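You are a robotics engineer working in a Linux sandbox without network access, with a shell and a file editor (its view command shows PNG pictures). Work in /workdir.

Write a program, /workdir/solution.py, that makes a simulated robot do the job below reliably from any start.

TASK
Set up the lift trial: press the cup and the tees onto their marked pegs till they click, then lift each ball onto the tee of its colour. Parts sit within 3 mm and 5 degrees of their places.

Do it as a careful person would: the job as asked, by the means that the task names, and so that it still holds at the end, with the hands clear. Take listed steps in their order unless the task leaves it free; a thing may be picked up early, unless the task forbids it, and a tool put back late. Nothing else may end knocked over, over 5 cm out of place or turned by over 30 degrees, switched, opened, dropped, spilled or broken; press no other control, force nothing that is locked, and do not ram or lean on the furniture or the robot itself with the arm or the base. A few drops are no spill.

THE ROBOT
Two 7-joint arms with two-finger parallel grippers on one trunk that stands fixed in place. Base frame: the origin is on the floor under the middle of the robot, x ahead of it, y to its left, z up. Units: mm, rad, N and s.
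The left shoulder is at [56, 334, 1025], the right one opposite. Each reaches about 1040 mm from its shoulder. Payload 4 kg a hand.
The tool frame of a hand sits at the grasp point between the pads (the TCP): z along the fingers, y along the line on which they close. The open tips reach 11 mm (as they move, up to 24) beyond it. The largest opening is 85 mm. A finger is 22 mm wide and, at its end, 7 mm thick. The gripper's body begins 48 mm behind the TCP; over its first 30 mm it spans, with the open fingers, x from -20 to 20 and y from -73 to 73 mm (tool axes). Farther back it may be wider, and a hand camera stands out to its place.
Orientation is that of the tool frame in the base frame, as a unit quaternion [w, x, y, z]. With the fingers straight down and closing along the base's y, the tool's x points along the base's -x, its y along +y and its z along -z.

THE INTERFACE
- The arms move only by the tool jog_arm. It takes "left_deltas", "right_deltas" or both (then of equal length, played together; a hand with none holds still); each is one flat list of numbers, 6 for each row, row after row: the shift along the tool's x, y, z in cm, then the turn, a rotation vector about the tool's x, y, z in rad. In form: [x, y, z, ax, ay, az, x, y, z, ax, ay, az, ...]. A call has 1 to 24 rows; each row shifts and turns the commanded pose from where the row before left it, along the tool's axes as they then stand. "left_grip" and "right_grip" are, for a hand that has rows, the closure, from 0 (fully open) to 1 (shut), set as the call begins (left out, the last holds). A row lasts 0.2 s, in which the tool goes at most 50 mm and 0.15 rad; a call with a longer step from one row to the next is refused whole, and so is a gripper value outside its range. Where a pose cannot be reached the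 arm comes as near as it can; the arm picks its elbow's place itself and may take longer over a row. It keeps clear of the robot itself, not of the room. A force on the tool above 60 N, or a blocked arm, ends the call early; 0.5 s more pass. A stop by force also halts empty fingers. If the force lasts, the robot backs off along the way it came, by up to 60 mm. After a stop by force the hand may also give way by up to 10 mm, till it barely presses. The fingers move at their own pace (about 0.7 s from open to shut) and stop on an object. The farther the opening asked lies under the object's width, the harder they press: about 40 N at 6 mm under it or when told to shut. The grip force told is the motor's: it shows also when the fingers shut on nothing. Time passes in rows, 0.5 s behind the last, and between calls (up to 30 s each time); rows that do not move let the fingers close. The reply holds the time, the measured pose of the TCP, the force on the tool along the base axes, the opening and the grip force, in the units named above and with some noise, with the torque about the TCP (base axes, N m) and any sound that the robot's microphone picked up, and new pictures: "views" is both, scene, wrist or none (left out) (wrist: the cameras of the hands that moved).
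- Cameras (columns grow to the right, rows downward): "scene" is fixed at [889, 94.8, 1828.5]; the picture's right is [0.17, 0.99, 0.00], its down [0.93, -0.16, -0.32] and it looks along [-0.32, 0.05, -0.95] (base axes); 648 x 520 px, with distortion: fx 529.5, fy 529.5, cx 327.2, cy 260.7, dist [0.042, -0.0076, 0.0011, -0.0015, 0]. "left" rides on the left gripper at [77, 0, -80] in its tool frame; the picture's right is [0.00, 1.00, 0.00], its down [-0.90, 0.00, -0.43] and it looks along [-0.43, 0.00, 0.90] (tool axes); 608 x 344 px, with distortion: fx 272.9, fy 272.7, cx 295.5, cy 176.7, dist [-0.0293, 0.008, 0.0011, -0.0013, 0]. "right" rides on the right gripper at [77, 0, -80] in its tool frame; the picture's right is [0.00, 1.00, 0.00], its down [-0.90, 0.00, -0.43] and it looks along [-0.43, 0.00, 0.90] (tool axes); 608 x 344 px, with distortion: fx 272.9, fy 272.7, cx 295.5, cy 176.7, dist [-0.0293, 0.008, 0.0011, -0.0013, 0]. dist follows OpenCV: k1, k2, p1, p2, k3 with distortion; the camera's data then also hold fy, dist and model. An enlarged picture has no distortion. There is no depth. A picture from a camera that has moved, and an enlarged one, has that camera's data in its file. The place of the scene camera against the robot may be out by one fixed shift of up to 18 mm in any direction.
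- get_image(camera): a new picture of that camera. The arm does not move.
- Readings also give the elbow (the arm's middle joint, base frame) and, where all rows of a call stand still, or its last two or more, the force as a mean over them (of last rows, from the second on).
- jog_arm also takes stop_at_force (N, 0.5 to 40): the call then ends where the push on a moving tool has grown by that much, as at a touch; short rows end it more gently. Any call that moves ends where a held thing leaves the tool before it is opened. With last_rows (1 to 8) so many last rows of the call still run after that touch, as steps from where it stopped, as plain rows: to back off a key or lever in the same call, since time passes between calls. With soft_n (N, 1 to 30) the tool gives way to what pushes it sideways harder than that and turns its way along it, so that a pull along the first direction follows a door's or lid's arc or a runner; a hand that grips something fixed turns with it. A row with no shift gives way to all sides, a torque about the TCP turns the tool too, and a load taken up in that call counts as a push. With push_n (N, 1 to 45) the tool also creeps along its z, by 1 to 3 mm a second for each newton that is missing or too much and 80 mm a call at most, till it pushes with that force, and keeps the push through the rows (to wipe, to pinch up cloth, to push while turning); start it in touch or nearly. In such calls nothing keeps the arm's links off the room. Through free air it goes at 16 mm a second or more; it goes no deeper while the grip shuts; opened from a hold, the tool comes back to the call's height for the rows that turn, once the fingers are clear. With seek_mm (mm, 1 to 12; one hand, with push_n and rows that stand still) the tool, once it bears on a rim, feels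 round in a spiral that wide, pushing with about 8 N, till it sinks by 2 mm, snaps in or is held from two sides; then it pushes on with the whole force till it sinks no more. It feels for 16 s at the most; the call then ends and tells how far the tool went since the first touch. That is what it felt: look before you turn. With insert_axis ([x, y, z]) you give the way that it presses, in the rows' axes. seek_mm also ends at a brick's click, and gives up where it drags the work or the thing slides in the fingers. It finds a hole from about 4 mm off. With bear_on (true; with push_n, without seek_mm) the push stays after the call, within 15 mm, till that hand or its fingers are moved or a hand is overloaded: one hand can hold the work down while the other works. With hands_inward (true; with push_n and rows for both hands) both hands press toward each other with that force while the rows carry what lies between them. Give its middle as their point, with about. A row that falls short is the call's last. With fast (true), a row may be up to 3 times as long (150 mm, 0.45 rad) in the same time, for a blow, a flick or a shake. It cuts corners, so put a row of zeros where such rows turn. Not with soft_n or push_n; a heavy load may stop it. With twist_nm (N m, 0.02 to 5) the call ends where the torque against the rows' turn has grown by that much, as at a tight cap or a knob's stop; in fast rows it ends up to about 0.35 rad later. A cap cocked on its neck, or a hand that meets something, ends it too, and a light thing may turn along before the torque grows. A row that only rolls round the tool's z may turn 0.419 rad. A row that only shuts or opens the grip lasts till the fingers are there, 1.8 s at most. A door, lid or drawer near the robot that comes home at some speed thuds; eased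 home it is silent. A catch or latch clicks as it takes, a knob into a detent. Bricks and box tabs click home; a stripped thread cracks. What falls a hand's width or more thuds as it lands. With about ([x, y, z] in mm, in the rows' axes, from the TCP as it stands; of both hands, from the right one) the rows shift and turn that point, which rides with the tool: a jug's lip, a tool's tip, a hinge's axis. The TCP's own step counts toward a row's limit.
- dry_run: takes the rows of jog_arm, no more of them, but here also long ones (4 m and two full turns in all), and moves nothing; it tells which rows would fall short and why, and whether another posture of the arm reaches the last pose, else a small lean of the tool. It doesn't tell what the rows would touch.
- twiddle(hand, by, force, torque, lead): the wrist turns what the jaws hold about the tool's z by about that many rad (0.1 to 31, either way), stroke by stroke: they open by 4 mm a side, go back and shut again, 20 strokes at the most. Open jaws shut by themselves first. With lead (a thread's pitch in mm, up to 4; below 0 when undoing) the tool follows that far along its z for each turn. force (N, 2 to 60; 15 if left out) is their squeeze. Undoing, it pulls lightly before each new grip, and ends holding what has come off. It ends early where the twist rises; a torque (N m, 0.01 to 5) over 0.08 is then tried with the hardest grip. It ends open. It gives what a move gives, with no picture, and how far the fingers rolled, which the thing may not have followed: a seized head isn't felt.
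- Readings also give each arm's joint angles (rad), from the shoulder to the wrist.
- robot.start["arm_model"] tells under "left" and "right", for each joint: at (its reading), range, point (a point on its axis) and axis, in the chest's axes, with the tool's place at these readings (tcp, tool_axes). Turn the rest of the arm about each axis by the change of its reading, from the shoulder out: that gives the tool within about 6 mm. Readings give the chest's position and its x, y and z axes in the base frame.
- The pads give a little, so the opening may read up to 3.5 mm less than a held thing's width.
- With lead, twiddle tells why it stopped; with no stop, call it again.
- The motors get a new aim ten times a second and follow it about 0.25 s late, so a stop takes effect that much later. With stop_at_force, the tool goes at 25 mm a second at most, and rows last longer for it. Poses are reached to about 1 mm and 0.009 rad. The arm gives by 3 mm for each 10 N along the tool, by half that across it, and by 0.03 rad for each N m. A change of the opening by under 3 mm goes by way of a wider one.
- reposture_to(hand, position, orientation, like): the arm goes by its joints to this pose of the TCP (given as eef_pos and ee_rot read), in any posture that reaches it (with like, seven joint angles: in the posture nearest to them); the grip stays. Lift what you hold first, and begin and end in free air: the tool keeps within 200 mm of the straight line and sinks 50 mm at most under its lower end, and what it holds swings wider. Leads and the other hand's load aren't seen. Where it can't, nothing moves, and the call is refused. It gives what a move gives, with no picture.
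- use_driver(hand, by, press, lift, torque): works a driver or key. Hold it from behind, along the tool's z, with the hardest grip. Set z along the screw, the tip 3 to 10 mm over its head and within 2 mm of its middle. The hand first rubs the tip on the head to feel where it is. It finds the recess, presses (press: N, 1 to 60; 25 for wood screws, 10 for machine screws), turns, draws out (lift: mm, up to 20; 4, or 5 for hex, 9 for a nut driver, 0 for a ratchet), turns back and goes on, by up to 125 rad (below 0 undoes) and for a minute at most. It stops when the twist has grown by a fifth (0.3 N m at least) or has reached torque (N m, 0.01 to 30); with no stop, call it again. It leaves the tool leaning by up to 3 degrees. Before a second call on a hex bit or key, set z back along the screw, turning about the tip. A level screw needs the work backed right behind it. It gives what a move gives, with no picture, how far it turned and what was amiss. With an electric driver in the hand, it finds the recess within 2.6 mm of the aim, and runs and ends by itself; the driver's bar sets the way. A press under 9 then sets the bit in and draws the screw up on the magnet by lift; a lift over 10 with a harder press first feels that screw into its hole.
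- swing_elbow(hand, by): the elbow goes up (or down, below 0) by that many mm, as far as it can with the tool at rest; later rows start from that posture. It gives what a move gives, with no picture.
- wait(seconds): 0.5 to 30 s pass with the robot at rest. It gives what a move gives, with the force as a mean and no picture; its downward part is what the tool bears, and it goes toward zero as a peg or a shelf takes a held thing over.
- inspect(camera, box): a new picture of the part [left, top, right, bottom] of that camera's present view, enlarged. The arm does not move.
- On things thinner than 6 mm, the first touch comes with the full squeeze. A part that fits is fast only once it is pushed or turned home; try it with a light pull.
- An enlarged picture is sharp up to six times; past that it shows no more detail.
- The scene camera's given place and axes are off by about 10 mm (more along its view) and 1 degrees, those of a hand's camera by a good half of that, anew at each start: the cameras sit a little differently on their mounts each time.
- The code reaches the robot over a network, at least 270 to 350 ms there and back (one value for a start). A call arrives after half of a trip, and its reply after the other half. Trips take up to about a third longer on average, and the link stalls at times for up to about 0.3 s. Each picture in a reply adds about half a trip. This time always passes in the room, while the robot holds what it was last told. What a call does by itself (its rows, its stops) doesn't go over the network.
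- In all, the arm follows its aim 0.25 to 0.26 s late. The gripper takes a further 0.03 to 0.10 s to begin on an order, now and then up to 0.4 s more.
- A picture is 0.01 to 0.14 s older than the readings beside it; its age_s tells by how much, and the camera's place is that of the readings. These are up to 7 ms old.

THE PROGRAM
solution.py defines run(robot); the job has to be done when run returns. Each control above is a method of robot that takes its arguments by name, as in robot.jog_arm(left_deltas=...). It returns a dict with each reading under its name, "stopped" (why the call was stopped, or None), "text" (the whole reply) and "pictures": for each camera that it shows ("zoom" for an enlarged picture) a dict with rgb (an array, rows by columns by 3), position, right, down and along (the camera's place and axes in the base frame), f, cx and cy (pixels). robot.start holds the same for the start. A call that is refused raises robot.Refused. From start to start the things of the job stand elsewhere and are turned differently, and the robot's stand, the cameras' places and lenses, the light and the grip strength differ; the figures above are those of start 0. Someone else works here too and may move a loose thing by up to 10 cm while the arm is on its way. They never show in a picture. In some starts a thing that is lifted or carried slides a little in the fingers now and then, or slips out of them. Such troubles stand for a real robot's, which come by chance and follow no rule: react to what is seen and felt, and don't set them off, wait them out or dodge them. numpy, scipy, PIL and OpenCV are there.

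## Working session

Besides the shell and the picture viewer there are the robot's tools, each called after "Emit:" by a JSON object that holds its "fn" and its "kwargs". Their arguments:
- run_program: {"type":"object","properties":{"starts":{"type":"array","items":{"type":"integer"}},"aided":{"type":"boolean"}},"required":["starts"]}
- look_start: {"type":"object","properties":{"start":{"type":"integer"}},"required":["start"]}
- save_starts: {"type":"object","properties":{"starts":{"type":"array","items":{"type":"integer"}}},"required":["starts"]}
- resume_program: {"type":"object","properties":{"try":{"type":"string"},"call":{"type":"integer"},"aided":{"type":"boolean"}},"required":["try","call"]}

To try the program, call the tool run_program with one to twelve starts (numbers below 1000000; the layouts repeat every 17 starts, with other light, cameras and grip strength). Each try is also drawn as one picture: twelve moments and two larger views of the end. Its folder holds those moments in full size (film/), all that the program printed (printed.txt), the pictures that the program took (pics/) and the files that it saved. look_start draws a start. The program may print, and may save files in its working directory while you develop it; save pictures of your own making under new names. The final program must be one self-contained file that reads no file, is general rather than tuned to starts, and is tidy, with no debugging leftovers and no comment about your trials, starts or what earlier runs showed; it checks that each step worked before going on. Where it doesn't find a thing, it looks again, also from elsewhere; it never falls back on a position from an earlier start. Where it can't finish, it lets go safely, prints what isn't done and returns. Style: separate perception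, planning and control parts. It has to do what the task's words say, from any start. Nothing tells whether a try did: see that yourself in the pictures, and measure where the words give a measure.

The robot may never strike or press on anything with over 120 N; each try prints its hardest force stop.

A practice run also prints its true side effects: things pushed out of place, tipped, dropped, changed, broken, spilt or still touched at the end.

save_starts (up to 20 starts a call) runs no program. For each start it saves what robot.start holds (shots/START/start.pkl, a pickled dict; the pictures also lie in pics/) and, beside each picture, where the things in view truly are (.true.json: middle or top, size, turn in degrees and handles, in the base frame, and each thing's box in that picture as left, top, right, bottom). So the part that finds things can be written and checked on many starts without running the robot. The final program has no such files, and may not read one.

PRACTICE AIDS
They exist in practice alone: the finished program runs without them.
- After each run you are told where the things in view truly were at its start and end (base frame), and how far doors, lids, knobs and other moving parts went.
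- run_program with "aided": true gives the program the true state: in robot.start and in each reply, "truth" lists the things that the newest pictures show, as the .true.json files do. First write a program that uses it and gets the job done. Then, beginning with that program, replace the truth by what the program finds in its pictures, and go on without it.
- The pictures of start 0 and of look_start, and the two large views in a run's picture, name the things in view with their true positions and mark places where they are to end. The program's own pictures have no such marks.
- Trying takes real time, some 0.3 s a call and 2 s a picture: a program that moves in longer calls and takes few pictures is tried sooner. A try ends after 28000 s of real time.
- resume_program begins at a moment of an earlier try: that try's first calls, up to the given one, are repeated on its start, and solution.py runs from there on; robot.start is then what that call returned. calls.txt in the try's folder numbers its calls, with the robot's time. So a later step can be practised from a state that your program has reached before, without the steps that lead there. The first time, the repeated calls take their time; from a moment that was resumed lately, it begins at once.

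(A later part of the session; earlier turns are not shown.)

```bash
cd /workdir && sed -n 860,1363p src/main.py
```

```text
    def grasps(self):
        """Merits and poses for taking the thing. A lying one is taken so that it can be stood up, if possible."""
        thing = self.thing
        if thing.upright:
            options = itertools.product(self.headings(thing.middle), (15, WORK_TILT, 45))
        else:
            options = itertools.product(heading_of(thing.axis) + np.arange(-360, 361, 180), range(-40, 41, 10))
        for heading, tilt in options:
            pose = grasp_pose(thing, heading, tilt)
            merit = self.merit(pose)
            if merit is not None:
                final_tilt = tilt + lean_along(thing.axis, heading)
                stands = UPRIGHT_TILTS[0] < final_tilt < UPRIGHT_TILTS[1]
                yield merit - (0.2 * abs(final_tilt - WORK_TILT) if stands else 30 + 0.1 * abs(tilt - WORK_TILT)), pose

    def releases(self, hold, place, lean=0, on_table=False):
        """Poses for putting the held thing on a place, the best first."""
        rated = []
        for heading in self.headings(place, 140 if lean else 100):
            pose = release_pose(hold, place, heading, lean)
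            merit = self.merit(pose, hold if on_table else None) if -45 < pose[4] < UPRIGHT_TILTS[1] else None
            if merit is not None and (not lean or self.can_be_stood_up(hold.moved(tool_axes(pose), pose[:3]))):
                rated.append((merit, pose))
        return [pose for _, pose in sorted(rated, key=lambda pair: -pair[0])]

    def can_be_stood_up(self, lying):
        bearing = heading_of(lying.middle - self.shoulder)
        pose = grasp_pose(lying, bearing + (heading_of(lying.axis) - bearing + 180) % 360 - 180, -WORK_TILT)
        return (self.merit(pose) or 0) > 3

    def set_downs(self, hold, near):
        """Poses for putting the held thing on bare table: standing, or else lying so that it can be stood up."""
        lying = math.copysign(90, hold.axis[0])
        for lean, radius in ((0, self.thing.radius + 30), (lying, self.thing.height / 2 + 20)):
            for spot in self.world.free_spots(near, radius)[:30]:
                yield from self.releases(hold, spot, lean, on_table=True)[:1]

    def is_open(self, route, hold):
        """Whether the hand and its load pass along a route with room to spare."""
        return all(self.clearance(pose, hold) >= AMPLE_CLEARANCE
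                   and hold.moved(tool_axes(pose), pose[:3]).foot[2] > self.world.table + 25 for pose in route)

    def stage(self, hold, release):
        """A pose short of the release, and as little above it as is clear, from which the hand's camera
        shows both the load and its place."""
        back = np.append(level_direction(release[3]) * (2.6 * self.thing.radius + 5), (0, 0))
        for rise in range(28, 230, 15):
            stage = raised(release - back, rise)
            if self.is_open([stage, *between(stage, raised(release, rise), 15)], hold):
                break
        return stage

    def low_route(self, hold, start, end):
        """Up, across as low as is clear, and down."""
        for rise in range(25, 260, 15):
            top = raised(start, rise)
            route = [top, *crossing(self.shoulder, top, raised(end, max(top[2] - end[2], 0)), 20)]
            if self.is_open(route, hold):
                break
        return route + [end]


# ======================================================================================
# Control: moving an arm and its gripper, and checking what comes of it
# ======================================================================================

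FULL_OPENING = 85
MOST_ROWS = 24
STILL = [0.0] * 6
EMPTY_STEP, LOADED_STEP = 45, 22  # mm a row
PRESS_FORCE, TOUCH_FORCE, PULL_FORCE, BUMP_FORCE = 25, 2.5, 3, 8


class Setback(Exception):
    """A step did not work out; the job looks again and tries anew."""


class Arm:
    """One arm with its gripper and what that holds."""

    def __init__(self, robot, side):
        self.robot, self.side = robot, side
        model = robot.start["arm_model"][side]
        self.shoulder = np.array(robot.start["chest position"]) + (*model["point"][0][:2], 0)
        self.roll_sense = -np.sign(np.dot(model["axis"][6], model["tool_axes"][2]))
        self.park_pose = make_pose(self.shoulder + (440, np.sign(self.shoulder[1]) * 100, 0), 0, WORK_TILT)
        self.load = self.hold = None  # the held thing, and a copy of it in tool axes
        self.read(robot.start)

    def read(self, reply):
        self.position = np.array(reply[f"{self.side}_eef_pos"], float)
        self.axes = Rotation.from_quat(np.roll(reply[f"{self.side}_ee_rot"], -1)).as_matrix()
        self.gap = reply[f"{self.side}_finger_gap"]
        self.elbow = np.array(reply[f"{self.side}_elbow"], float)
        roll = self.roll_sense * math.degrees(reply[f"{self.side}_joint angles"][6])
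        about = heading_of(self.position - self.shoulder) + roll
        heading = about + (heading_of(self.axes[:, 1]) + 90 - about + 180) % 360 - 180
        self.pose = make_pose(self.position, heading, math.degrees(math.atan2(self.axes[2, 0], -self.axes[2, 2])))

    def solids(self):
        """Convex solids that enclose the hand and the arm's links."""
        joints = self.shoulder, self.elbow, self.position - WRIST_SETBACK * self.axes[:, 2]
        knob = 72 * np.vstack([circle(axis, 8) for axis in np.eye(3)])
        links = [np.vstack([joints[index] + knob, joints[index + 1] + knob]) for index in (0, 1)]
        return links + hand_solids(self.axes, self.position, self.gap)

    def rows(self, poses):
        """The rows of jog_arm that lead through the poses."""
        rows, position, axes = [], self.position, self.axes
        for pose in poses:
            turn = Rotation.from_matrix(axes.T @ tool_axes(pose)).as_rotvec()
            rows.append([*(axes.T @ (pose[:3] - position) / 10), *turn])
            position, axes = pose[:3], tool_axes(pose)
        return rows

    def deltas(self, rows):
        return {f"{self.side}_deltas": [float(value) for row in rows for value in row]}

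    def jog(self, rows, opening=None, **options):
        if opening is not None:
            options[f"{self.side}_grip"] = 1 - opening / FULL_OPENING
        try:
            reply = self.robot.jog_arm(**self.deltas(rows), **options)
        except self.robot.Refused as refusal:
            raise Setback(f"a move was refused: {refusal}") from refusal
        self.read(reply)
        if self.load:
            self.load.take_place_of(self.hold.moved(self.axes, self.position))
            if self.gap < self.load.width - 7 or "left the tool" in (reply["stopped"] or ""):
                lost, self.load = self.load, None
                lost.lose()
                raise Setback(f"the {lost.name} slipped out of the fingers")
        return reply

    def can_follow(self, route):
        picks = np.unique(np.linspace(0, len(route) - 1, MOST_ROWS).round().astype(int))
        try:
            return "short" not in self.robot.dry_run(**self.deltas(self.rows([route[i] for i in picks])))["text"]
        except self.robot.Refused:
            return False

    def follow(self, route, opening=None, **options):
        """Moves through the poses, with a rest before the last leg."""
        poses = [self.pose]
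        for index, pose in enumerate(route):
            last_leg = index and index == len(route) - 1 and norm(pose - poses[-1]) > 1
            poses += poses[-1:] * bool(last_leg) + between(poses[-1], pose, LOADED_STEP if self.load else EMPTY_STEP)
        rows = self.rows(poses[1:])
        for first in range(0, len(rows), MOST_ROWS):
            stopped = self.jog(rows[first:first + MOST_ROWS], opening, **options)["stopped"]
            if stopped:
                raise Setback(f"the {self.side} hand was stopped: {stopped}")
        if norm(self.position - route[-1][:3]) > 12:
            raise Setback(f"the {self.side} hand fell short")

    def trim(self, pose, tolerance):
        """Shifts the hand till its grasp point, or the foot of its load, is where the pose would have it."""
        point = self.hold.origin if self.load else np.zeros(3)
        for _ in range(4):
            error = pose[:3] + tool_axes(pose) @ point - self.position - self.axes @ point
            if norm(error) < tolerance:
                break
            self.jog([[*(self.axes.T @ error / 10), 0, 0, 0], STILL])

    def creep(self, rise, force):
        """Goes slowly up or down; tells whether it met that force on the way."""
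        count = min(math.ceil(abs(rise) / 1.5), MOST_ROWS)
        row = [*(self.axes[2] * rise / count / 10), 0, 0, 0]
        return bool(self.jog([row] * count, stop_at_force=force)["stopped"])

    def press(self, seek):
        """Feels for the peg and presses the load down on it; tells whether it clicked."""
        reply = self.jog([STILL] * 4, push_n=PRESS_FORCE, seek_mm=seek, insert_axis=list(map(float, -self.axes[2])))
        return any(sound in str(reply.get("heard")) for sound in ("snap", "click"))

    def note_hold(self):
        self.hold = self.load.moved(self.axes.T, -self.axes.T @ self.position)

    def grip(self, thing):
        self.jog([STILL], opening=0)
        if abs(self.gap - thing.width) > 4:
            self.jog([STILL], opening=min(max(self.gap, thing.width) + SPARE_OPENING, FULL_OPENING))
            raise Setback(f"the fingers did not close on the {thing.name} as they should")
        self.load = thing
        self.note_hold()
        off_middle = self.hold.grip_point[1]
        self.hold.origin = self.hold.origin - (0, off_middle, 0)

    def release(self):
        """Opens the fingers and lifts them off the thing."""
        thing, self.load = self.load, None
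        self.jog([STILL], opening=thing.width + SPARE_OPENING)
        self.follow([raised(self.pose, HOVER)])


# ======================================================================================
# The job
# ======================================================================================

CALIBRATION_LOOKS = ((0, 15), (45, 35), (0, 50), (-45, 35))  # turn and tilt
SEARCH_PLACES = ((700, 0), (700, -300), (700, 300), (850, 300), (850, 0), (850, -300), (700, -520), (700, 520))
ROUNDS, ATTEMPTS, DRY_RUNS = 3, 6, 8


class Job:
    """The steps of the task, their checks, and what to do when one fails."""

    def __init__(self, robot):
        self.robot = robot
        self.arms = [Arm(robot, side) for side in ("right", "left")]
        self.cameras = {name: Camera(name) for name in ("right", "left", "scene")}
        self.world = World()
        self.working = None  # the arm that is not parked
        self.given_up = set()  # things that a search of the whole table did not show

    def do(self):
        world = self.world
        self.survey()
        for _ in range(ROUNDS):
            for part in world.parts:
                self.persist(part)
            if all(part.placed for part in world.parts):
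                for ball in world.balls:
                    self.persist(ball)
            self.guarded(self.review)
            if not self.undone():
                break

    def undone(self):
        return [thing.name for thing in self.world.things if not thing.placed]

    def persist(self, thing):
        for _ in range(ATTEMPTS):
            if thing.placed or thing.name in self.given_up:
                break
            self.guarded(self.put_in_place, thing)

    def guarded(self, step, *arguments):
        """Does a step; after a setback it frees the hand and lets things come to rest."""
        try:
            step(*arguments)
        except Setback as setback:
            print(f"Setback: {setback}.")
            self.free_hand()
            self.robot.wait(seconds=1.5)

    # Getting about

    def use(self, arm):
        if self.working not in (arm, None):
            self.park(self.working)
        self.working = arm

    def travel(self, arm, pose, opening):
        self.use(arm)
        route = high_route(arm.shoulder, arm.pose, pose, self.world.table)
        if route[0][2] > arm.position[2] + 15:
            arm.follow(route[:1])
        arm.follow(route[1:], opening)

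    def park(self, arm):
        self.travel(arm, arm.park_pose, FULL_OPENING)
        self.working = None

    def arm_for(self, place):
        return min(self.arms, key=lambda arm: norm(place - arm.shoulder) - 120 * (arm is self.working))

    def first_possible(self, options):
        """The first of some (arm, route, ...) whose route the arm can follow, or None."""
        return next((option for option in itertools.islice(options, DRY_RUNS) if option[0].can_follow(option[1])), None)

    # Looking

    def view(self, name):
        solids = [solid for arm in self.arms for solid in arm.solids()]
        return View(self.robot.get_image(camera=name)["pictures"][name], self.cameras[name], solids)

    def look_at(self, arm, place, looks):
        views = []
        for turn, tilt in looks:
            self.travel(arm, viewpoint(arm.shoulder, place, turn, tilt, self.world.table), FULL_OPENING)
            views.append(self.view(arm.side))
        return views

    def search_places(self, hint):
        places = [np.array([x, y, self.world.table]) for x, y in SEARCH_PLACES]
        return places if hint is None else [hint] + sorted(places, key=lambda place: norm(place - hint))

    def survey(self):
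        """Finds the board, corrects the cameras by it, and finds the things of the job."""
        world = self.world
        for arm in self.arms:
            self.park(arm)
        board = world.spot_board(self.view("scene"))
        for place in self.search_places(board and board.middle):
            views = []
            for arm in reversed(self.arms):
                views += self.look_at(arm, place, CALIBRATION_LOOKS)
                self.park(arm)
            if world.calibrate(views, self.view("scene")):
                return
        raise Setback("the board was not found")

    def hunt(self, body):
        """Looks for a lost body where it was last seen and then all over the table; tells whether it was found."""
        world = self.world
        if self.working:
            self.park(self.working)
        if body is not world.board:
            world.update([self.view("scene")])
        for place in self.search_places(body.hint):
            views = self.look_at(self.arm_for(place), place, ((-25, 25), (25, 40))) + [self.view("scene")]
            if body is world.board and world.find_board(views):
                body.hint = None
            world.update(views)
            if body.hint is None if body is world.board else body.origin is not None:
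                return True
        return False

    def account_for_all(self):
        """Makes sure that nothing is unaccounted for before a hand goes down among the things."""
        if self.world.board.hint is not None and not self.hunt(self.world.board):
            raise Setback("the board was not found again")
        for thing in self.world.things:
            if thing.origin is None and thing.name not in self.given_up and not self.hunt(thing):
                print(f"The {thing.name} is nowhere on the table.")
                self.given_up.add(thing.name)

    def review(self):
        """Looks over the work from two sides, and then with the hands out of the way."""
        world = self.world
        self.given_up.clear()
        views = self.look_at(self.arm_for(world.board.middle), world.board.middle, ((20, 40), (-10, 55)))
        self.park(self.working)
        world.update(views + [self.view("scene")])

    # Handling

    def put_in_place(self, thing):
        self.account_for_all()
        if thing.placed or thing.origin is None:
            return
        arm = self.pick(thing)
        if not self.world.is_at_goal(thing) and not self.carry(arm):
            self.set_down(arm)
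        elif isinstance(thing, Ball):
            self.seat_ball(arm)
        else:
            self.click_home(arm)

    def grasp_options(self, thing):
        """Ways to take a thing, the best first; a grasp from which the arm can reach the goal counts for more."""
        rated = []
        for arm in self.arms:
            planner = Planner(self.world, arm.shoulder, thing)
            for merit, pose in sorted(planner.grasps(), key=lambda pair: -pair[0])[:DRY_RUNS // 2]:
                hold = thing.moved(tool_axes(pose).T, -tool_axes(pose).T @ pose[:3])
                merit += 15 * bool(planner.releases(hold, self.world.goal(thing))) + 2 * (arm is self.working)
                route = high_route(arm.shoulder, arm.pose, raised(pose, HOVER), self.world.table) + [pose]
                rated.append((merit, (arm, route)))
        return (option for _, option in sorted(rated, key=lambda pair: -pair[0]))

    def pick(self, thing):
        """Takes a thing, looking at it from above and again between the fingers."""
        option = self.first_possible(self.grasp_options(thing))
        if not option:
            self.world.update(self.look_at(self.arm_for(thing.middle), thing.middle, ((-25, 25), (25, 40))))
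            raise Setback(f"there is no way to take the {thing.name}")
        arm, (*_, hover, grasp) = option
        self.travel(arm, hover, thing.width + SPARE_OPENING)
        grasp = self.check_grasp(arm, thing, grasp, [self.view(arm.side), self.view("scene")])
        arm.trim(raised(grasp, HOVER), 1.5)
        arm.follow([grasp], stop_at_force=BUMP_FORCE)
        arm.trim(grasp, 1.5)
        arm.trim(self.check_grasp(arm, thing, grasp, [self.view(arm.side)]), 1.5)
        arm.grip(thing)
        return arm

    def check_grasp(self, arm, thing, grasp, views):
        """The grasp, corrected by new pictures; a setback if they show that it no longer holds."""
        world, expected = self.world, thing.at(thing.origin, thing.axis)
        world.update(views)
        if thing.origin is None or not world.refine(thing, views[:1]):
            if thing.origin is not None:
                thing.lose()
            raise Setback(f"the {thing.name} is not seen where it was")
        if norm(thing.grip_point - expected.grip_point) > 12 or thing.axis @ expected.axis < 0.95:
            raise Setback(f"the {thing.name} has moved")
        veer = 0 if thing.upright else (heading_of(thing.axis) - grasp[3] + 90) % 180 - 90
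        grasp = grasp_pose(thing, grasp[3] + veer, grasp[4])
        if Planner(world, arm.shoulder, thing).clearance(grasp) < LEAST_CLEARANCE / 2:
            raise Setback(f"something is in the way of the {thing.name}")
        return grasp

    def carry(self, arm):
        """Brings the load just short of its goal and measures both; tells whether there was a way."""
        world, thing = self.world, arm.load
        planner = Planner(world, arm.shoulder, thing)
        option = self.first_possible(
            (arm, planner.low_route(arm.hold, arm.pose, planner.stage(arm.hold, release)) + [release])
            for release in planner.releases(arm.hold, world.goal(thing)))
        if option:
            arm.follow(option[1][:-1])
            self.measure_for_release(arm)
        return bool(option)

    def measure_for_release(self, arm):
        world, thing = self.world, arm.load
        goal = world.goal(thing)
        views = [self.view(arm.side), self.view("scene")]
        if not world.refine_held(thing, views[0], arm.axes):
            raise Setback(f"the {thing.name} does not sit in the fingers as it should")
        arm.note_hold()
        world.update(views, held=thing)
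        if world.board.hint is None:
            world.fit_board(views[:1])
        if world.board.hint is not None or norm(world.goal(thing) - goal) > 8:
            raise Setback("the board has moved")

    def line_up(self, arm, place, rise, lean=0):
        """Brings the foot of the load exactly that far over a place."""
        pose = raised(release_pose(arm.hold, place, arm.pose[3], lean), rise)
        over = raised(pose, max(arm.position[2] - pose[2], 0))
        arm.follow([over])
        arm.trim(over, 2.5)
        arm.follow([pose], stop_at_force=BUMP_FORCE)
        arm.trim(pose, 0.8)

    def click_home(self, arm):
        """Presses a part onto its peg. It is home if it is down on the board and has clicked or resists a pull."""
        world, part = self.world, arm.load
        for seek in (4, 7, 10):
            if not world.is_at_goal(part):
                self.line_up(arm, world.goal(part), PEG_HEIGHT + 3)
            clicked = arm.press(seek)
            down = part.origin[2] < world.goal(part)[2] + PEG_HEIGHT / 2
            if down and (clicked or arm.creep(5, PULL_FORCE)):
                part.placed = True
                part.take_place_of(world.at_goal(part))
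                arm.release()
                return
            print(f"The {part.name} did not click.")
            release = release_pose(arm.hold, world.goal(part), arm.pose[3])
            stage = Planner(world, arm.shoulder, part).stage(arm.hold, release)
            arm.follow([raised(arm.pose, stage[2] - arm.position[2])], stop_at_force=BUMP_FORCE)
            arm.follow([stage])
            self.measure_for_release(arm)
        raise Setback(f"the {part.name} does not go onto its peg")

    def seat_ball(self, arm):
        """Lowers a ball till its tee bears it, lets go, and looks whether it stays."""
        world, ball = self.world, arm.load
        self.line_up(arm, world.goal(ball), 5)
        if not arm.creep(-11, TOUCH_FORCE):
            raise Setback(f"the {ball.name} did not meet its tee")
        ball.placed = True
        ball.take_place_of(world.at_goal(ball))
        arm.release()
        world.update([self.view(arm.side)])

    def set_down(self, arm):
        """Puts the load on bare table, to be taken anew."""
        planner = Planner(self.world, arm.shoulder, arm.load)
        option = self.first_possible(
            (arm, planner.low_route(arm.hold, arm.pose, raised(release, 25)) + [release])
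            for release in planner.set_downs(arm.hold, arm.load.middle))
        if not option:
            raise Setback(f"there is no free place for the {arm.load.name}")
        arm.follow(option[1][:-1])
        self.lower_and_release(arm)

    def lower_and_release(self, arm):
        thing = arm.load
        while not arm.creep(-30, TOUCH_FORCE) and thing.foot[2] > self.world.table - 10:
            pass
        try:
            arm.release()
        finally:
            thing.lose()

    def free_hand(self):
        """Leaves the working hand empty and above the things, as gently as can be done."""
        arm = self.working
        for way in (self.set_down, self.lower_and_release):
            if arm and arm.load:
                try:
                    way(arm)
                except Setback as setback:
                    print(f"Setback: {setback}.")
        if arm and arm.position[2] < self.world.table + TRAVEL_HEIGHT - HOVER:
            try:
                arm.follow([within_reach(arm.shoulder, raised(arm.pose, HOVER))])
            except Setback as setback:
                print(f"Setback: {setback}.")


def run(robot):
    job = Job(robot)
    job.guarded(job.do)
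    if job.working:
        job.guarded(job.park, job.working)
    undone = job.undone()
    print("Not in place: " + ", ".join(undone) + "." if undone else "The lift trial is set up.")
```

```bash
cd /workdir && cat dev/trace.py dev/rp.py dev/draw.py dev/build.sh dev/py dev/ed.py
```

```text
# ---------------- development add-on (not part of the final program) ----------------
import pickle as _pk, time as _tm, traceback as _tb, builtins as _bi
_T={'calls':[],'views':[],'events':[],'truth':{},'time':0.0}
_out=[]
def _log(*a): _out.append(f"[{len(_T['calls']):3d} t={_T['time']:5.1f}] "+' '.join(str(x) for x in a))
def print(*a): _log('PRINT',*a); _bi.print(f"[{len(_T['calls'])}]",*a)
def _note(r):
    if 'time' in r: _T['time']=r['time']
    tr=r.get('truth')
    if not tr: return
    balls=[t for t in tr if t['name']=='practice ball']
    if len(balls)==5:
        for c,t in zip(TEE_HEIGHTS,balls): _T['truth'][c+' ball']=t
    else:
        for c in TEE_HEIGHTS: _T['truth'].pop(c+' ball',None)
    for t in tr:
        if t['name'].endswith('tee'): _T['truth'][t['name']]=t
        if t['name']=='catch cup': _T['truth']['cup']=t
        if t['name']=='trial board': _T['truth']['board']=t
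def _err(b):
    if b.origin is None: return b.name+':?'
    t=_T['truth'].get(b.name)
    if not t: return f"{b.name}:{np.round(b.middle,1).tolist()}"+('' if b.upright else f" axis {np.round(b.axis,2).tolist()}")
    return f"{b.name}:{np.round(b.middle-t['centre'],1).tolist()}"+('' if b.upright and (t['tilt']<1 or 'ball' in b.name) else f" axis {np.round(b.axis,2).tolist()} true tilt {t['tilt']}")
class _Proxy:
    def __init__(s,r): s._r=r; s.start=r.start; s.Refused=r.Refused; _note(r.start)
    def __getattr__(s,n):
        def f(**k):
            r=getattr(s._r,n)(**k); _note(r)
            if n!='dry_run' or True: _T['calls'].append((n,k,{a:b for a,b in r.items() if a!='pictures'}))
            std=('time','left_','right_','chest','left joints','right joints')
            ex=[l for l in r['text'].split('\n') if not l.startswith(std)]
            if n=='jog_arm':
                side='left' if 'left_deltas' in k else 'right'
                o={a:(round(b,2) if isinstance(b,float) else b) for a,b in k.items() if not a.endswith(('deltas','axis'))}
                _log('jog',side,len(k[side+'_deltas'])//6,o,r[side+'_eef_pos'],'gap',r[side+'_finger_gap'],'F',r[side+'_wrist_force'],*[e[:110] for e in ex])
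            elif n=='dry_run' and 'short' in r['text']: _log(n,r['text'][:160])
            elif r.get('heard'): _log(n,'heard',r['heard'])
            return r
        return f
def _state(w): return {b.name:(b.origin,b.axis,b.placed,b.hint) for b in (w.board,*w.discs,*w.things)}
_vi=View.__init__
def _vinit(s,pic,cam,solids):
    _vi(s,pic,cam,solids); s.id=len(_T['views'])
    _T['views'].append(dict(pic={a:b for a,b in pic.items() if a!='rgb'},cam=cam.name,solids=solids,whites=list(cam.whites),truth=dict(_T['truth']),call=len(_T['calls'])))
    _T.setdefault('cams',{})[cam.name]=cam
View.__init__=_vinit
def _wrap(name,report):
    f=getattr(World,name)
    def g(w,*a,**k):
        enc=lambda x: ('view',x.id) if isinstance(x,View) else ('body',x.name) if isinstance(x,Body) else [enc(y) for y in x] if isinstance(x,list) else ('cam',x.name) if isinstance(x,Camera) else x
        ev=dict(name=name,args=[enc(x) for x in a],kw={p:enc(q) for p,q in k.items()},state=_state(w),table=w.table,mounts={n:c.mount.copy() for n,c in _T['cams'].items()},truth=dict(_T['truth']),call=len(_T['calls']))
        _T['events'].append(ev); n=len(_T['events'])-1; t0=_tm.process_time()
        r=f(w,*a,**k); _log(f"ev{n} {name} {r} {_tm.process_time()-t0:.1f}s",report(w,ev,*a,**k)); return r
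    setattr(World,name,g)
def _changed(w,ev,*a,**k):
    return ' '.join(_err(b) for b in w.things if b.origin is not ev['state'][b.name][0] and not (b.placed and ev['state'][b.name][2]))
def _m(w,bs,vs):
    m=w.match(bs,vs); return 'None' if m is None else f'{m:.2f}'
_wrap('update',lambda w,ev,vs,**k:_changed(w,ev)+' | board '+_m(w,w.marks(),vs)+' | '+' '.join(_m(w,[b],vs) if b.origin is not None else '?' for b in w.things))
_wrap('refine',lambda w,ev,t,vs:_err(t)+' match '+_m(w,[t],vs)+f" moved {np.round(t.origin-ev['state'][t.name][0],1).tolist()}")
_wrap('refine_held',lambda w,ev,t,v,ax:_err(t)+' match '+_m(w,[t],[v])+f" moved {np.round(ax.T@(t.origin-ev['state'][t.name][0]),1).tolist()} axis {np.round(t.axis,3).tolist()}")
_wrap('calibrate',lambda w,ev,vs,sv:(f"{_err(w.board)} table {w.table:.1f} match {_m(w,w.discs,vs)} {_m(w,w.discs,[sv])} "+' '.join(f"{n} {np.round(c.mount[:3],1).tolist()}{np.round(c.mount[3:],4).tolist()}" for n,c in _T['cams'].items())) if w.board.origin is not None else '')
_wrap('fit_board',lambda w,ev,vs,*a,**k:f"moved {np.round(w.board.middle-(ev['state']['board'][0]+150*ev['state']['board'][1]),1).tolist()}")
_pp=Job.put_in_place
def _pp2(j,t): _log('=====',t.name); _pp(j,t)
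Job.put_in_place=_pp2
_run=run
def run(robot):
    try: _run(_Proxy(robot))
    except BaseException: _log(_tb.format_exc()); raise
    finally:
        _log('cpu',_tm.process_time()); _T.pop('cams',None)
        open('trace.txt','w').write('\n'.join(_out)+'\n'); _pk.dump(_T,open('trace.pkl','wb'))
import sys,pickle,glob,time; sys.path.insert(0,'/workdir/src'); sys.path.insert(0,'/workdir/dev')
from main import *
import main
from PIL import Image
from draw import draw,one
np.set_printoptions(precision=2,suppress=True,linewidth=200)
class Replay:
    def __init__(s,run):
        s.dir=run if '/' in run else glob.glob(f'/workdir/runs/{run}')[0]; s.T=pickle.load(open(s.dir+'/trace.pkl','rb')); s.cams={n:Camera(n) for n in ('right','left','scene')}
        s.files={n:sorted((f for f in glob.glob(f'{s.dir}/pics/*_{n}.png') if not f.split('/')[-1].startswith('000')),key=lambda f:int(f.split('/')[-1].split('_')[0])) for n in s.cams}
    def file(s,i):
        v=s.T['views'][i]; k=sum(u['cam']==v['cam'] for u in s.T['views'][:i]); return s.files[v['cam']][k]
    def view(s,i):
        v=s.T['views'][i]; pic=dict(v['pic'],rgb=np.array(Image.open(s.file(i)).convert('RGB')))
        c=s.cams[v['cam']]; c.whites=list(v['whites'][:-1]); x=View(pic,c,v['solids']); x.id=i; return x
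    def event(s,n,mounts=True):
        e=s.T['events'][n]; w=World(); B={b.name:b for b in (w.board,*w.discs,*w.things)}
        for k,(o,a,p,h) in e['state'].items(): b=B[k]; b.origin,b.axis,b.placed,b.hint=o,a,p,h
        w.table=e['table']
        if mounts:
            for k,m in e['mounts'].items(): s.cams[k].mount=m.copy()
        def dec(x):
            if isinstance(x,list): return [dec(y) for y in x]
            if isinstance(x,tuple) and len(x)==2 and isinstance(x[0],str): return s.view(x[1]) if x[0]=='view' else B[x[1]] if x[0]=='body' else s.cams[x[1]]
            return x
        s.B=B; s.e=e
        return w,[dec(x) for x in e['args']],{k:dec(x) for k,x in e['kw'].items()}
    def events(s,name): return [i for i,e in enumerate(s.T['events']) if e['name']==name]
def ms(c): return c.mount*[1,1,1,1000,1000,1000]
import numpy as np,cv2
def rgb_of(v): return np.clip(cv2.cvtColor(cv2.merge([v.hue,v.saturation,v.value]),cv2.COLOR_HSV2RGB)*215,0,255).astype(np.uint8)
def one(w,v,z=1,bodies=None,crop=None):
    im=cv2.resize(rgb_of(v),None,fx=z,fy=z,interpolation=cv2.INTER_CUBIC)
    P=lambda p:np.round((np.clip(p,-3000,3000)+.5)*z-.5).astype(np.int32)
    for p in v.patches(): cv2.polylines(im,[P(p.pixels)],True,(0,200,255),1)
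    for b in bodies or (*w.discs,*w.things):
        if b.origin is None: continue
        pts,n,off=v.edges(b,w.others(b),3)
        if not len(pts): continue
        px=v.project(pts)
        for p,o,nn in zip(px,off,n):
            x,y=P(p); im[y:y+max(1,z//2),x:x+max(1,z//2)]=(255,0,255) if np.isnan(o) else (0,255,0) if abs(o)<1.5 else (255,255,0)
    if crop: im=im[crop[1]*z:crop[3]*z,crop[0]*z:crop[2]*z]
    return im
def draw(w,views,cols,z=1,**k):
    ims=[one(w,v,z,**k) for v in views]; H=max(i.shape[0] for i in ims); W=max(i.shape[1] for i in ims)
    M=np.zeros((H*((len(ims)+cols-1)//cols),W*cols,3),np.uint8)
    for k,i in enumerate(ims): M[k//cols*H:k//cols*H+i.shape[0],k%cols*W:k%cols*W+i.shape[1]]=i
    return M
#!/bin/bash
cd /workdir; cat src/main.py "$@" > solution.py; python3 -c "import ast;ast.parse(open('solution.py').read())"
#!/bin/bash
PYTHONPATH=/workdir/dev:$PYTHONPATH exec python3 "$@"
def edit(path,*pairs):
    s=open(path).read()
    for a,b in zip(pairs[::2],pairs[1::2]):
        assert s.count(a)==1,(s.count(a),a)
        s=s.replace(a,b)
    open(path,'w').write(s)
```

```bash
cd /workdir && sed -n 1,400p runs/010_start0/trace.txt | cut -c1-230 | sed -n 95,260p
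```

```text
[ 97 t=182.0] ev31 fit_board None 0.1s moved [-0.5, 0.0, 0.0]
[ 98 t=184.8] jog right 2 {} [746.8, 38.1, 855.7] gap 27.5 F [-0.4, -0.7, 0.0]
[ 99 t=186.2] jog right 1 {'stop_at_force': 8} [743.3, 37.9, 842.4] gap 27.5 F [-0.3, 0.4, 0.0]
[100 t=187.4] jog right 2 {} [745.6, 38.4, 842.6] gap 27.5 F [0.3, -0.5, -0.3]
[101 t=191.0] jog right 4 {'push_n': 25, 'seek_mm': 4} [744.9, 39.9, 826.2] gap 27.5 F [-0.3, 0.8, -0.6] the right tool went since the first touch: [-0.6, 1.1, -0.9] heard: snap stopped in row 4 (right hand): it sank and bears aga
[102 t=192.2] jog right 1 {'right_grip': 0.52} [746.0, 39.5, 826.0] gap 41.3 F [0.4, -0.2, 0.3]
[103 t=193.7] jog right 2 {} [744.7, 40.4, 876.1] gap 41.3 F [-0.4, -0.4, 0.9]
[103 t=193.7] ===== blue tee
[105 t=196.2] jog right 2 {} [744.0, 40.7, 956.9] gap 41.3 F [-0.3, 0.3, -1.0]
[106 t=199.0] jog right 10 {'right_grip': 0.52} [766.3, -242.7, 889.3] gap 41.3 F [-0.6, -0.1, 0.6]
[108 t=199.0] ev32 update None 0.1s  | board 0.94 | 0.96 0.96 0.95 0.84 0.88 None None None None 0.88 None
[108 t=199.0] ev33 refine True 0.0s blue tee:[1.7, -0.2, -0.7] match 0.97 moved [0.4, -1.1, -0.6]
[109 t=201.5] jog right 2 {} [762.1, -240.7, 892.8] gap 41.3 F [0.9, 0.4, 0.2]
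[110 t=202.8] jog right 2 {} [761.9, -240.6, 891.2] gap 41.3 F [-0.1, 0.6, 0.9]
[111 t=206.4] jog right 2 {'stop_at_force': 8} [762.6, -243.8, 840.7] gap 41.3 F [-0.5, 0.8, 0.4]
[112 t=207.6] jog right 2 {} [762.2, -240.7, 841.9] gap 41.3 F [0.1, -0.3, -0.4]
[113 t=207.6] ev34 update None 0.0s  | board 0.98 | None None None None None 0.86 None None None 0.90 None
[113 t=207.6] ev35 refine True 0.1s blue tee:[2.3, -0.6, -1.2] match 0.95 moved [0.6, -0.4, -0.5]
[114 t=209.5] jog right 2 {} [764.1, -242.1, 840.7] gap 41.3 F [0.3, -0.1, -0.2]
[115 t=211.2] jog right 1 {'right_grip': 1.0} [764.1, -242.1, 841.0] gap 27.6 F [0.8, -0.2, -0.1]
[117 t=216.5] jog right 20 {} [702.3, -36.1, 881.8] gap 27.6 F [-0.2, 0.1, 0.5]
[119 t=216.5] ev36 refine_held True 0.1s blue tee:[2.0, 0.3, -2.8] match 0.99 moved [-1.8, -0.4, 0.6] axis [0.007, -0.004, 1.0]
[119 t=216.5] ev37 update None 0.2s  | board 0.96 | 0.96 0.96 0.94 0.84 0.92 0.93 0.97 0.96 0.94 0.98 0.91
[119 t=216.5] ev38 fit_board None 0.1s moved [-0.0, -0.2, 0.0]
[120 t=219.4] jog right 3 {} [745.5, -18.4, 879.5] gap 27.6 F [0.6, -0.1, -1.3]
[121 t=220.7] jog right 1 {'stop_at_force': 8} [746.4, -18.1, 868.2] gap 27.6 F [-0.4, -0.9, 0.7]
[122 t=221.9] jog right 2 {} [745.3, -18.8, 869.9] gap 27.6 F [-0.6, 0.0, -0.4]
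[123 t=223.2] jog right 2 {} [744.2, -18.5, 869.4] gap 27.6 F [0.3, -0.4, -0.7]
[124 t=224.4] jog right 2 {} [745.2, -18.7, 868.9] gap 27.6 F [-0.3, -0.3, -0.7]
[125 t=228.1] jog right 4 {'push_n': 25, 'seek_mm': 4} [746.1, -17.4, 851.7] gap 27.6 F [-0.1, 0.0, 1.1] the right tool went since the first touch: [0.4, 1.4, -0.8] heard: snap stopped in row 4 (right hand): it sank and bears agai
[126 t=229.4] jog right 1 {'right_grip': 0.52} [747.2, -17.7, 851.7] gap 41.0 F [-0.2, -0.5, 0.4]
[127 t=230.8] jog right 2 {} [747.0, -18.4, 901.2] gap 41.0 F [-1.2, 0.3, 0.4]
[127 t=230.8] ===== purple tee
[129 t=233.6] jog right 2 {} [746.3, -18.1, 956.9] gap 41.0 F [0.0, -0.4, -0.7]
[130 t=236.6] jog right 10 {'right_grip': 0.52} [695.5, -320.0, 917.0] gap 41.0 F [0.4, 0.7, 0.6]
[132 t=236.6] ev39 update None 3.8s  | board 0.89 | 0.96 0.95 0.94 0.84 0.88 0.36 None None None None 0.93
[132 t=236.6] ev40 refine True 0.1s purple tee:[1.3, -0.2, -1.2] match 0.96 moved [-0.1, -0.7, 0.3]
[133 t=242.9] jog right 2 {} [694.8, -316.4, 916.1] gap 41.0 F [0.8, 0.4, -1.2]
[134 t=244.1] jog right 2 {} [694.4, -319.2, 915.8] gap 41.0 F [0.2, -1.2, 0.4]
[135 t=246.9] jog right 2 {'stop_at_force': 8} [693.5, -318.6, 866.0] gap 41.0 F [-1.6, 0.2, -0.5]
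[136 t=246.9] ev41 update None 1.7s cup:[2.6, 3.3, -0.2] | board None | None None None None None 0.76 None None None None 0.89
[136 t=246.9] ev42 refine True 0.1s purple tee:[1.7, -0.7, -1.8] match 0.94 moved [0.3, -0.5, -0.6]
[137 t=250.6] jog right 1 {'right_grip': 1.0} [693.4, -318.3, 866.3] gap 27.5 F [0.4, -0.7, 0.1]
[139 t=256.3] jog right 21 {} [701.2, -91.2, 906.8] gap 27.5 F [-0.3, 0.4, -0.2]
[141 t=256.3] ev43 refine_held True 0.1s purple tee:[1.9, 0.4, -2.8] match 0.98 moved [-1.3, -0.4, 0.9] axis [0.011, -0.004, 1.0]
[141 t=256.3] ev44 update None 0.9s cup:[1.5, 0.1, -0.2] | board 0.94 | 0.96 0.96 0.94 0.84 0.88 0.99 0.97 0.96 0.92 0.88 0.97
[141 t=256.3] ev45 fit_board None 0.2s moved [0.4, -0.3, 0.0]
[142 t=260.2] jog right 3 {} [743.7, -77.8, 905.2] gap 27.5 F [-0.2, -0.8, 0.1]
[143 t=261.5] jog right 1 {'stop_at_force': 8} [743.1, -77.7, 894.8] gap 27.5 F [-0.7, -0.5, 0.7]
[144 t=265.2] jog right 4 {'push_n': 25, 'seek_mm': 4} [743.6, -76.6, 877.1] gap 27.5 F [0.0, 0.6, 0.7] the right tool went since the first touch: [0.5, 1.0, -0.8] heard: snap stopped in row 4 (right hand): it sank and bears again
[145 t=266.4] jog right 1 {'right_grip': 0.52} [744.6, -76.5, 877.0] gap 41.3 F [-0.7, -0.4, 0.1]
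[146 t=267.7] jog right 2 {} [743.1, -77.0, 925.7] gap 41.3 F [-0.2, 0.1, -1.5]
[147 t=268.7] jog right 1 {} [743.8, -77.8, 958.3] gap 41.3 F [0.2, 0.5, -0.2]
[148 t=270.7] jog right 5 {'right_grip': 0.0} [685.9, -58.7, 958.1] gap 85.0 F [-0.5, -0.2, 0.2]
[150 t=274.2] jog right 6 {'right_grip': 0.0} [589.6, -40.7, 957.6] gap 85.0 F [0.3, -0.2, 0.4]
[152 t=279.3] jog right 11 {'right_grip': 0.0} [500.0, -427.5, 1026.2] gap 85.0 F [-0.3, -0.6, -0.3]
[153 t=279.3] ev46 update None 0.4s  | board 0.89 | 0.92 0.93 0.92 0.80 0.90 0.65 0.95 0.94 0.95 0.93 0.92
[153 t=279.3] ===== cup
[155 t=285.9] jog right 14 {'right_grip': 0.19} [744.8, -146.4, 849.4] gap 69.3 F [-0.2, 0.3, 0.1]
[157 t=285.9] ev47 update None 0.3s  | board 0.80 | 0.96 0.95 0.94 0.85 0.88 0.94 None None 0.75 0.86 0.68
[157 t=285.9] ev48 refine True 0.1s cup:[2.1, 1.3, -0.3] match 1.00 moved [0.6, 0.2, -0.0]
[158 t=288.7] jog right 2 {} [746.1, -144.2, 848.2] gap 69.3 F [-0.1, 0.4, 0.2]
[159 t=291.5] jog right 2 {'stop_at_force': 8} [746.0, -144.9, 797.1] gap 69.3 F [0.2, -0.3, 0.4]
[160 t=292.9] jog right 2 {} [746.3, -143.8, 799.8] gap 69.3 F [-0.7, -0.6, 0.2]
[161 t=292.9] ev49 update None 0.5s  | board 0.93 | None None None None None 0.96 None None 0.93 0.85 0.93
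[161 t=292.9] ev50 refine True 0.1s cup:[2.4, 1.3, -0.3] match 1.00 moved [0.3, 0.0, -0.0]
[162 t=296.0] jog right 1 {'right_grip': 1.0} [745.6, -143.6, 799.9] gap 56.1 F [0.0, 2.2, 1.5]
[163 t=307.7] jog right 4 {'push_n': 25, 'seek_mm': 4} [743.9, -143.6, 799.8] gap 56.1 F [-0.1, 0.8, 1.8] the right tool went since the first touch: [-1.7, -0.2, -0.1] stopped in row 4 (right hand): it sank and bears again, or is 
[164 t=309.3] jog right 4 {'stop_at_force': 3} [744.0, -143.6, 799.8] gap 56.1 F [0.0, 0.0, 0.6] stopped in row 4 (right hand): the force on the tool changed by as much as was asked; the commanded pose now l
[165 t=310.6] jog right 1 {'right_grip': 0.19} [744.0, -143.6, 799.9] gap 69.4 F [0.0, -0.1, 0.3]
[166 t=311.8] jog right 2 {} [744.7, -144.2, 849.5] gap 69.4 F [-0.4, 0.0, -0.9]
[166 t=311.8] ===== red ball
[167 t=311.8] dry_run left hand would fall short: row 7, 8, 9, 10, 11 (row 7: joint 7 at its end (1 is at the shoulder); short by 17.0 mm and 0.07 rad; another posture of the arm rea
[169 t=315.1] jog right 3 {} [745.2, -143.6, 956.3] gap 69.4 F [-0.4, 0.7, -0.1]
[170 t=318.1] jog right 11 {'right_grip': 0.0} [497.8, -428.2, 1027.3] gap 85.2 F [0.7, -0.4, -0.3]
[171 t=321.8] jog left 13 {'left_grip': 0.38} [761.6, 353.4, 817.9] gap 53.4 F [0.4, -0.7, 0.0]
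[173 t=321.8] ev51 update None 0.2s  | board 0.78 | 0.76 0.93 0.85 0.63 0.64 None None None None None 0.64
[173 t=321.8] ev52 refine True 0.0s red ball:[-0.5, -0.2, -2.4] match 0.99 moved [-0.4, -1.4, -1.4]
[174 t=324.4] jog left 2 {} [763.5, 349.4, 820.5] gap 53.4 F [-0.9, -0.2, -0.1]
[175 t=325.6] jog left 2 {} [762.8, 349.6, 819.3] gap 53.4 F [-0.8, 0.8, -0.1]
[176 t=328.4] jog left 2 {'stop_at_force': 8} [763.1, 350.6, 769.0] gap 53.4 F [-0.7, -0.1, 0.0]
[177 t=328.4] ev53 update None 0.2s purple ball:[-1.2, -2.0, -4.5] | board None | 0.91 0.77 None None 0.99 None None None None None None
[177 t=328.4] ev54 refine True 0.1s red ball:[-0.9, -0.7, -2.2] match 0.99 moved [-0.4, -0.5, 0.3]
[178 t=331.3] jog left 1 {'left_grip': 1.0} [763.1, 350.7, 769.3] gap 39.6 F [0.3, 0.1, 0.2]
[180 t=335.0] jog left 12 {} [702.3, 198.1, 829.9] gap 39.6 F [0.4, 0.9, 0.2]
[182 t=335.0] ev55 refine_held True 0.1s red ball:[-0.8, -1.0, -1.7] match 0.95 moved [-0.1, 1.6, 0.1] axis [0.007, 0.002, 1.0]
[182 t=335.0] ev56 update None 0.8s purple ball:[-0.2, 1.4, -3.8] | board 0.77 | 0.95 0.96 0.94 0.85 0.96 None 0.68 0.99 0.99 None 0.63
[182 t=335.0] ev57 fit_board None 0.1s moved [-2.7, -0.1, 0.0]
[183 t=338.7] jog left 3 {} [745.8, 159.6, 827.6] gap 39.6 F [0.1, 0.1, -0.2]
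[184 t=339.9] jog left 2 {} [743.3, 161.9, 830.4] gap 39.6 F [-0.1, -0.5, 0.9]
[185 t=341.8] jog left 2 {'stop_at_force': 8} [744.4, 159.9, 804.1] gap 39.6 F [0.7, 0.2, 0.3]
[186 t=343.0] jog left 2 {} [744.1, 159.8, 805.4] gap 39.6 F [-0.3, 0.1, -0.3]
[187 t=345.6] jog left 8 {'stop_at_force': 2.5} [743.4, 160.4, 798.8] gap 39.6 F [0.0, -2.0, 0.7] stopped in row 8 (left hand): the force on the tool changed by as much as was asked; the commanded pose now li
[188 t=346.8] jog left 1 {'left_grip': 0.38} [743.3, 161.4, 798.7] gap 53.2 F [0.4, 0.5, 0.1]
[189 t=348.3] jog left 2 {} [742.9, 161.7, 845.6] gap 53.2 F [0.6, 0.1, -0.1]
[190 t=348.3] ev58 update None 0.1s  | board 0.95 | 0.90 None None None None None None 0.97 0.92 0.99 None
[190 t=348.3] ===== yellow ball
[192 t=352.0] jog left 3 {} [742.8, 161.1, 958.3] gap 53.2 F [0.0, 0.4, -1.6]
[193 t=354.6] jog left 9 {'left_grip': 0.38} [710.1, 318.3, 822.2] gap 53.2 F [-0.8, 0.4, 0.1]
[195 t=354.6] ev59 update None 0.2s  | board 0.92 | 0.91 0.80 0.94 0.62 0.78 None None None None None 0.96
[195 t=354.6] ev60 refine True 0.1s yellow ball:[-0.9, -0.9, -0.9] match 0.99 moved [-0.9, -1.0, -0.9]
[196 t=357.3] jog left 2 {} [705.8, 317.4, 820.2] gap 53.2 F [-0.6, 0.3, 0.5]
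[197 t=360.1] jog left 2 {'stop_at_force': 8} [706.6, 318.0, 772.7] gap 53.2 F [0.1, 0.2, 0.0]
[198 t=361.4] jog left 2 {} [705.8, 317.0, 769.9] gap 53.2 F [-0.4, 0.0, 0.5]
[199 t=361.4] ev61 update None 0.1s  | board None | None 0.96 None None 0.64 None None None None None None
[199 t=361.4] ev62 refine True 0.1s yellow ball:[-1.2, -0.7, -2.0] match 0.98 moved [-0.3, 0.2, -1.1]
[200 t=364.2] jog left 1 {'left_grip': 1.0} [705.7, 317.0, 770.2] gap 39.6 F [-0.2, -0.4, 1.1]
[202 t=368.1] jog left 13 {} [705.5, 143.0, 853.6] gap 39.6 F [0.4, 1.2, 0.2]
[204 t=368.1] ev63 refine_held True 0.1s yellow ball:[-1.2, -0.6, -1.8] match 0.94 moved [0.4, 1.4, -1.9] axis [-0.002, -0.006, 1.0]
[204 t=368.1] ev64 update None 0.2s  | board 0.94 | 0.91 0.94 0.95 0.85 0.80 None None 0.96 0.92 0.98 0.96
[204 t=368.1] ev65 fit_board None 0.1s moved [-0.5, 0.2, 0.0]
[205 t=371.1] jog left 3 {} [745.5, 102.1, 852.0] gap 39.6 F [0.5, -1.2, -1.0]
[206 t=372.9] jog left 2 {'stop_at_force': 8} [742.4, 101.2, 830.6] gap 39.6 F [-0.6, 0.1, -0.1]
[207 t=374.1] jog left 2 {} [745.2, 102.2, 828.6] gap 39.6 F [1.2, 0.7, -0.7]
[208 t=375.4] jog left 2 {} [744.1, 101.2, 829.5] gap 39.6 F [0.1, -0.4, -0.3]
[209 t=376.6] jog left 2 {} [743.2, 102.4, 828.4] gap 39.6 F [0.7, -0.2, -0.4]
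[210 t=377.9] jog left 2 {} [743.2, 102.4, 828.3] gap 39.6 F [-0.3, 0.4, -0.8]
[211 t=380.0] jog left 8 {'stop_at_force': 2.5} [743.9, 102.5, 822.9] gap 39.6 F [0.4, 0.2, 0.6] stopped in row 6 (left hand): the force on the tool changed by as much as was asked; the commanded pose now li
[212 t=381.2] jog left 1 {'left_grip': 0.38} [743.8, 102.6, 822.9] gap 53.3 F [-1.0, 0.0, -0.7]
[213 t=382.5] jog left 2 {} [744.9, 102.0, 871.7] gap 53.3 F [0.0, -0.7, -0.9]
[214 t=382.5] ev66 update None 0.1s  | board 0.91 | 0.90 0.90 None None None 0.83 None None 0.93 0.91 0.95
[214 t=382.5] ===== green ball
[216 t=385.8] jog left 2 {} [742.8, 104.0, 957.8] gap 53.3 F [0.0, 0.2, -0.3]
[217 t=389.4] jog left 13 {'left_grip': 0.38} [755.6, 406.1, 818.5] gap 53.3 F [0.4, 0.6, -0.7]
[219 t=389.4] ev67 update None 1.0s green ball:[-0.3, -1.8, -3.5] blue ball:[0.6, -1.3, -0.1] purple ball:[1.1, -5.0, -5.7] | board 0.94 | 0.89 0.96 0.96 0.99 0.88 None None None None None 0.94
[219 t=389.4] ev68 refine True 0.0s green ball:[-0.3, -1.8, -3.5] match 0.99 moved [-0.0, -0.0, -0.1]
[220 t=392.8] jog left 2 {} [757.2, 404.4, 818.4] gap 53.3 F [0.0, 0.6, 0.4]
[221 t=395.8] jog left 2 {'stop_at_force': 8} [758.6, 402.7, 770.0] gap 53.3 F [-0.3, 0.7, 0.5]
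[222 t=397.0] jog left 2 {} [756.9, 405.0, 767.9] gap 53.3 F [-0.1, 0.4, 0.1]
[223 t=397.0] ev69 update None 0.1s  | board None | None None 0.88 None 0.57 None None None None None None
[223 t=397.0] ev70 refine True 0.1s green ball:[-0.2, -2.4, -2.3] match 0.98 moved [0.1, -0.6, 1.2]
[224 t=398.9] jog left 2 {} [757.6, 403.8, 768.6] gap 53.3 F [0.1, 0.5, -0.2]
[225 t=400.9] jog left 1 {'left_grip': 1.0} [757.5, 403.9, 769.5] gap 39.5 F [0.6, -1.0, -1.2]
[227 t=406.2] jog left 20 {} [700.2, 81.9, 877.4] gap 39.5 F [-0.1, 0.6, -0.3]
[229 t=406.2] ev71 refine_held True 0.1s green ball:[-0.9, -0.9, -3.1] match 0.94 moved [0.9, 1.4, -2.2] axis [0.002, 0.005, 1.0]
[229 t=406.2] ev72 update None 0.5s purple ball:[-1.6, 2.9, -16.3] | board 0.94 | 0.92 0.89 0.94 0.80 0.64 0.84 None None 0.96 0.96 0.96
[229 t=406.2] ev73 fit_board None 0.1s moved [0.0, -0.5, 0.0]
[230 t=409.6] jog left 3 {} [743.3, 45.5, 878.3] gap 39.5 F [0.5, 0.3, -0.7]
[231 t=411.4] jog left 2 {'stop_at_force': 8} [742.8, 43.3, 853.1] gap 39.5 F [0.0, -1.2, 0.1]
[232 t=413.7] jog left 8 {'stop_at_force': 2.5} [743.3, 43.2, 846.1] gap 39.5 F [-0.5, -0.2, 0.0] stopped in row 7 (left hand): the force on the tool changed by as much as was asked; the commanded pose now li
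[233 t=414.9] jog left 1 {'left_grip': 0.38} [743.2, 43.2, 846.0] gap 53.2 F [0.0, -0.1, 0.4]
[234 t=416.2] jog left 2 {} [744.5, 43.4, 897.3] gap 53.2 F [0.3, -0.2, 0.3]
[235 t=416.2] ev74 update None 0.1s  | board 0.94 | None 0.94 0.93 None None 0.66 None None None 0.97 0.94
[235 t=416.2] ===== blue ball
[237 t=419.7] jog left 2 {} [743.2, 42.9, 955.5] gap 53.2 F [-0.6, 0.5, -0.2]
[238 t=423.1] jog left 13 {'left_grip': 0.38} [701.1, 374.0, 822.2] gap 53.2 F [0.0, 0.1, 0.5]
[240 t=423.1] ev75 update None 0.5s purple ball:[2.1, -4.6, -5.9] | board 0.90 | 0.90 0.95 0.96 0.86 0.89 None None None None None 0.96
[240 t=423.1] ev76 refine True 0.0s blue ball:[-0.1, -1.8, -5.7] match 1.00 moved [-0.7, -0.4, -5.6]
[241 t=426.1] jog left 2 {} [700.6, 370.1, 815.6] gap 53.2 F [-0.5, 0.6, 0.7]
[242 t=428.9] jog left 2 {'stop_at_force': 8} [700.9, 370.2, 765.7] gap 53.2 F [-0.1, -0.7, -0.4]
[243 t=428.9] ev77 update None 0.0s  | board None | None None None 0.84 0.55 None None None None None None
[243 t=428.9] ev78 refine True 0.1s blue ball:[0.5, -2.1, -2.9] match 0.96 moved [0.6, -0.3, 2.8]
[244 t=430.8] jog left 2 {} [702.2, 370.3, 770.0] gap 53.2 F [-0.2, 0.9, 0.6]
[245 t=432.1] jog left 2 {} [702.1, 370.6, 767.9] gap 53.2 F [-0.3, -0.2, -0.3]
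[246 t=434.1] jog left 1 {'left_grip': 1.0} [702.1, 370.1, 768.0] gap 39.4 F [0.2, 0.6, 1.0]
[248 t=439.9] jog left 22 {} [701.3, 25.6, 902.0] gap 39.4 F [-0.5, -0.2, 1.0]
[250 t=439.9] ev79 refine_held True 0.1s blue ball:[-1.6, -0.5, -2.9] match 0.97 moved [0.6, 1.4, -1.9] axis [-0.001, -0.005, 1.0]
[250 t=439.9] ev80 update None 0.5s purple ball:[-1.5, 3.3, -15.4] | board 0.95 | 0.90 0.98 0.96 0.98 0.92 0.79 None None None 0.97 0.94
[250 t=439.9] ev81 fit_board None 0.2s moved [-0.3, 0.3, 0.0]
[251 t=443.4] jog left 3 {} [743.7, -14.1, 902.0] gap 39.4 F [0.6, 0.3, 0.3]
[252 t=445.2] jog left 2 {'stop_at_force': 8} [744.4, -14.5, 876.4] gap 39.4 F [-0.9, -0.5, -0.6]
[253 t=446.4] jog left 2 {} [743.5, -15.1, 878.2] gap 39.4 F [0.6, 0.2, 0.5]
[254 t=447.7] jog left 2 {} [742.8, -14.7, 876.8] gap 39.4 F [-0.1, 0.2, 0.4]
[255 t=449.9] jog left 8 {'stop_at_force': 2.5} [742.5, -14.1, 870.4] gap 39.4 F [1.1, 0.2, 0.6] stopped in row 7 (left hand): the force on the tool changed by as much as was asked; the commanded pose now li
[256 t=451.2] jog left 1 {'left_grip': 0.38} [741.6, -13.9, 870.6] gap 53.1 F [0.2, -0.2, -0.5]
[257 t=452.4] jog left 2 {} [743.5, -14.4, 919.3] gap 53.1 F [-0.2, 0.4, -0.5]
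```

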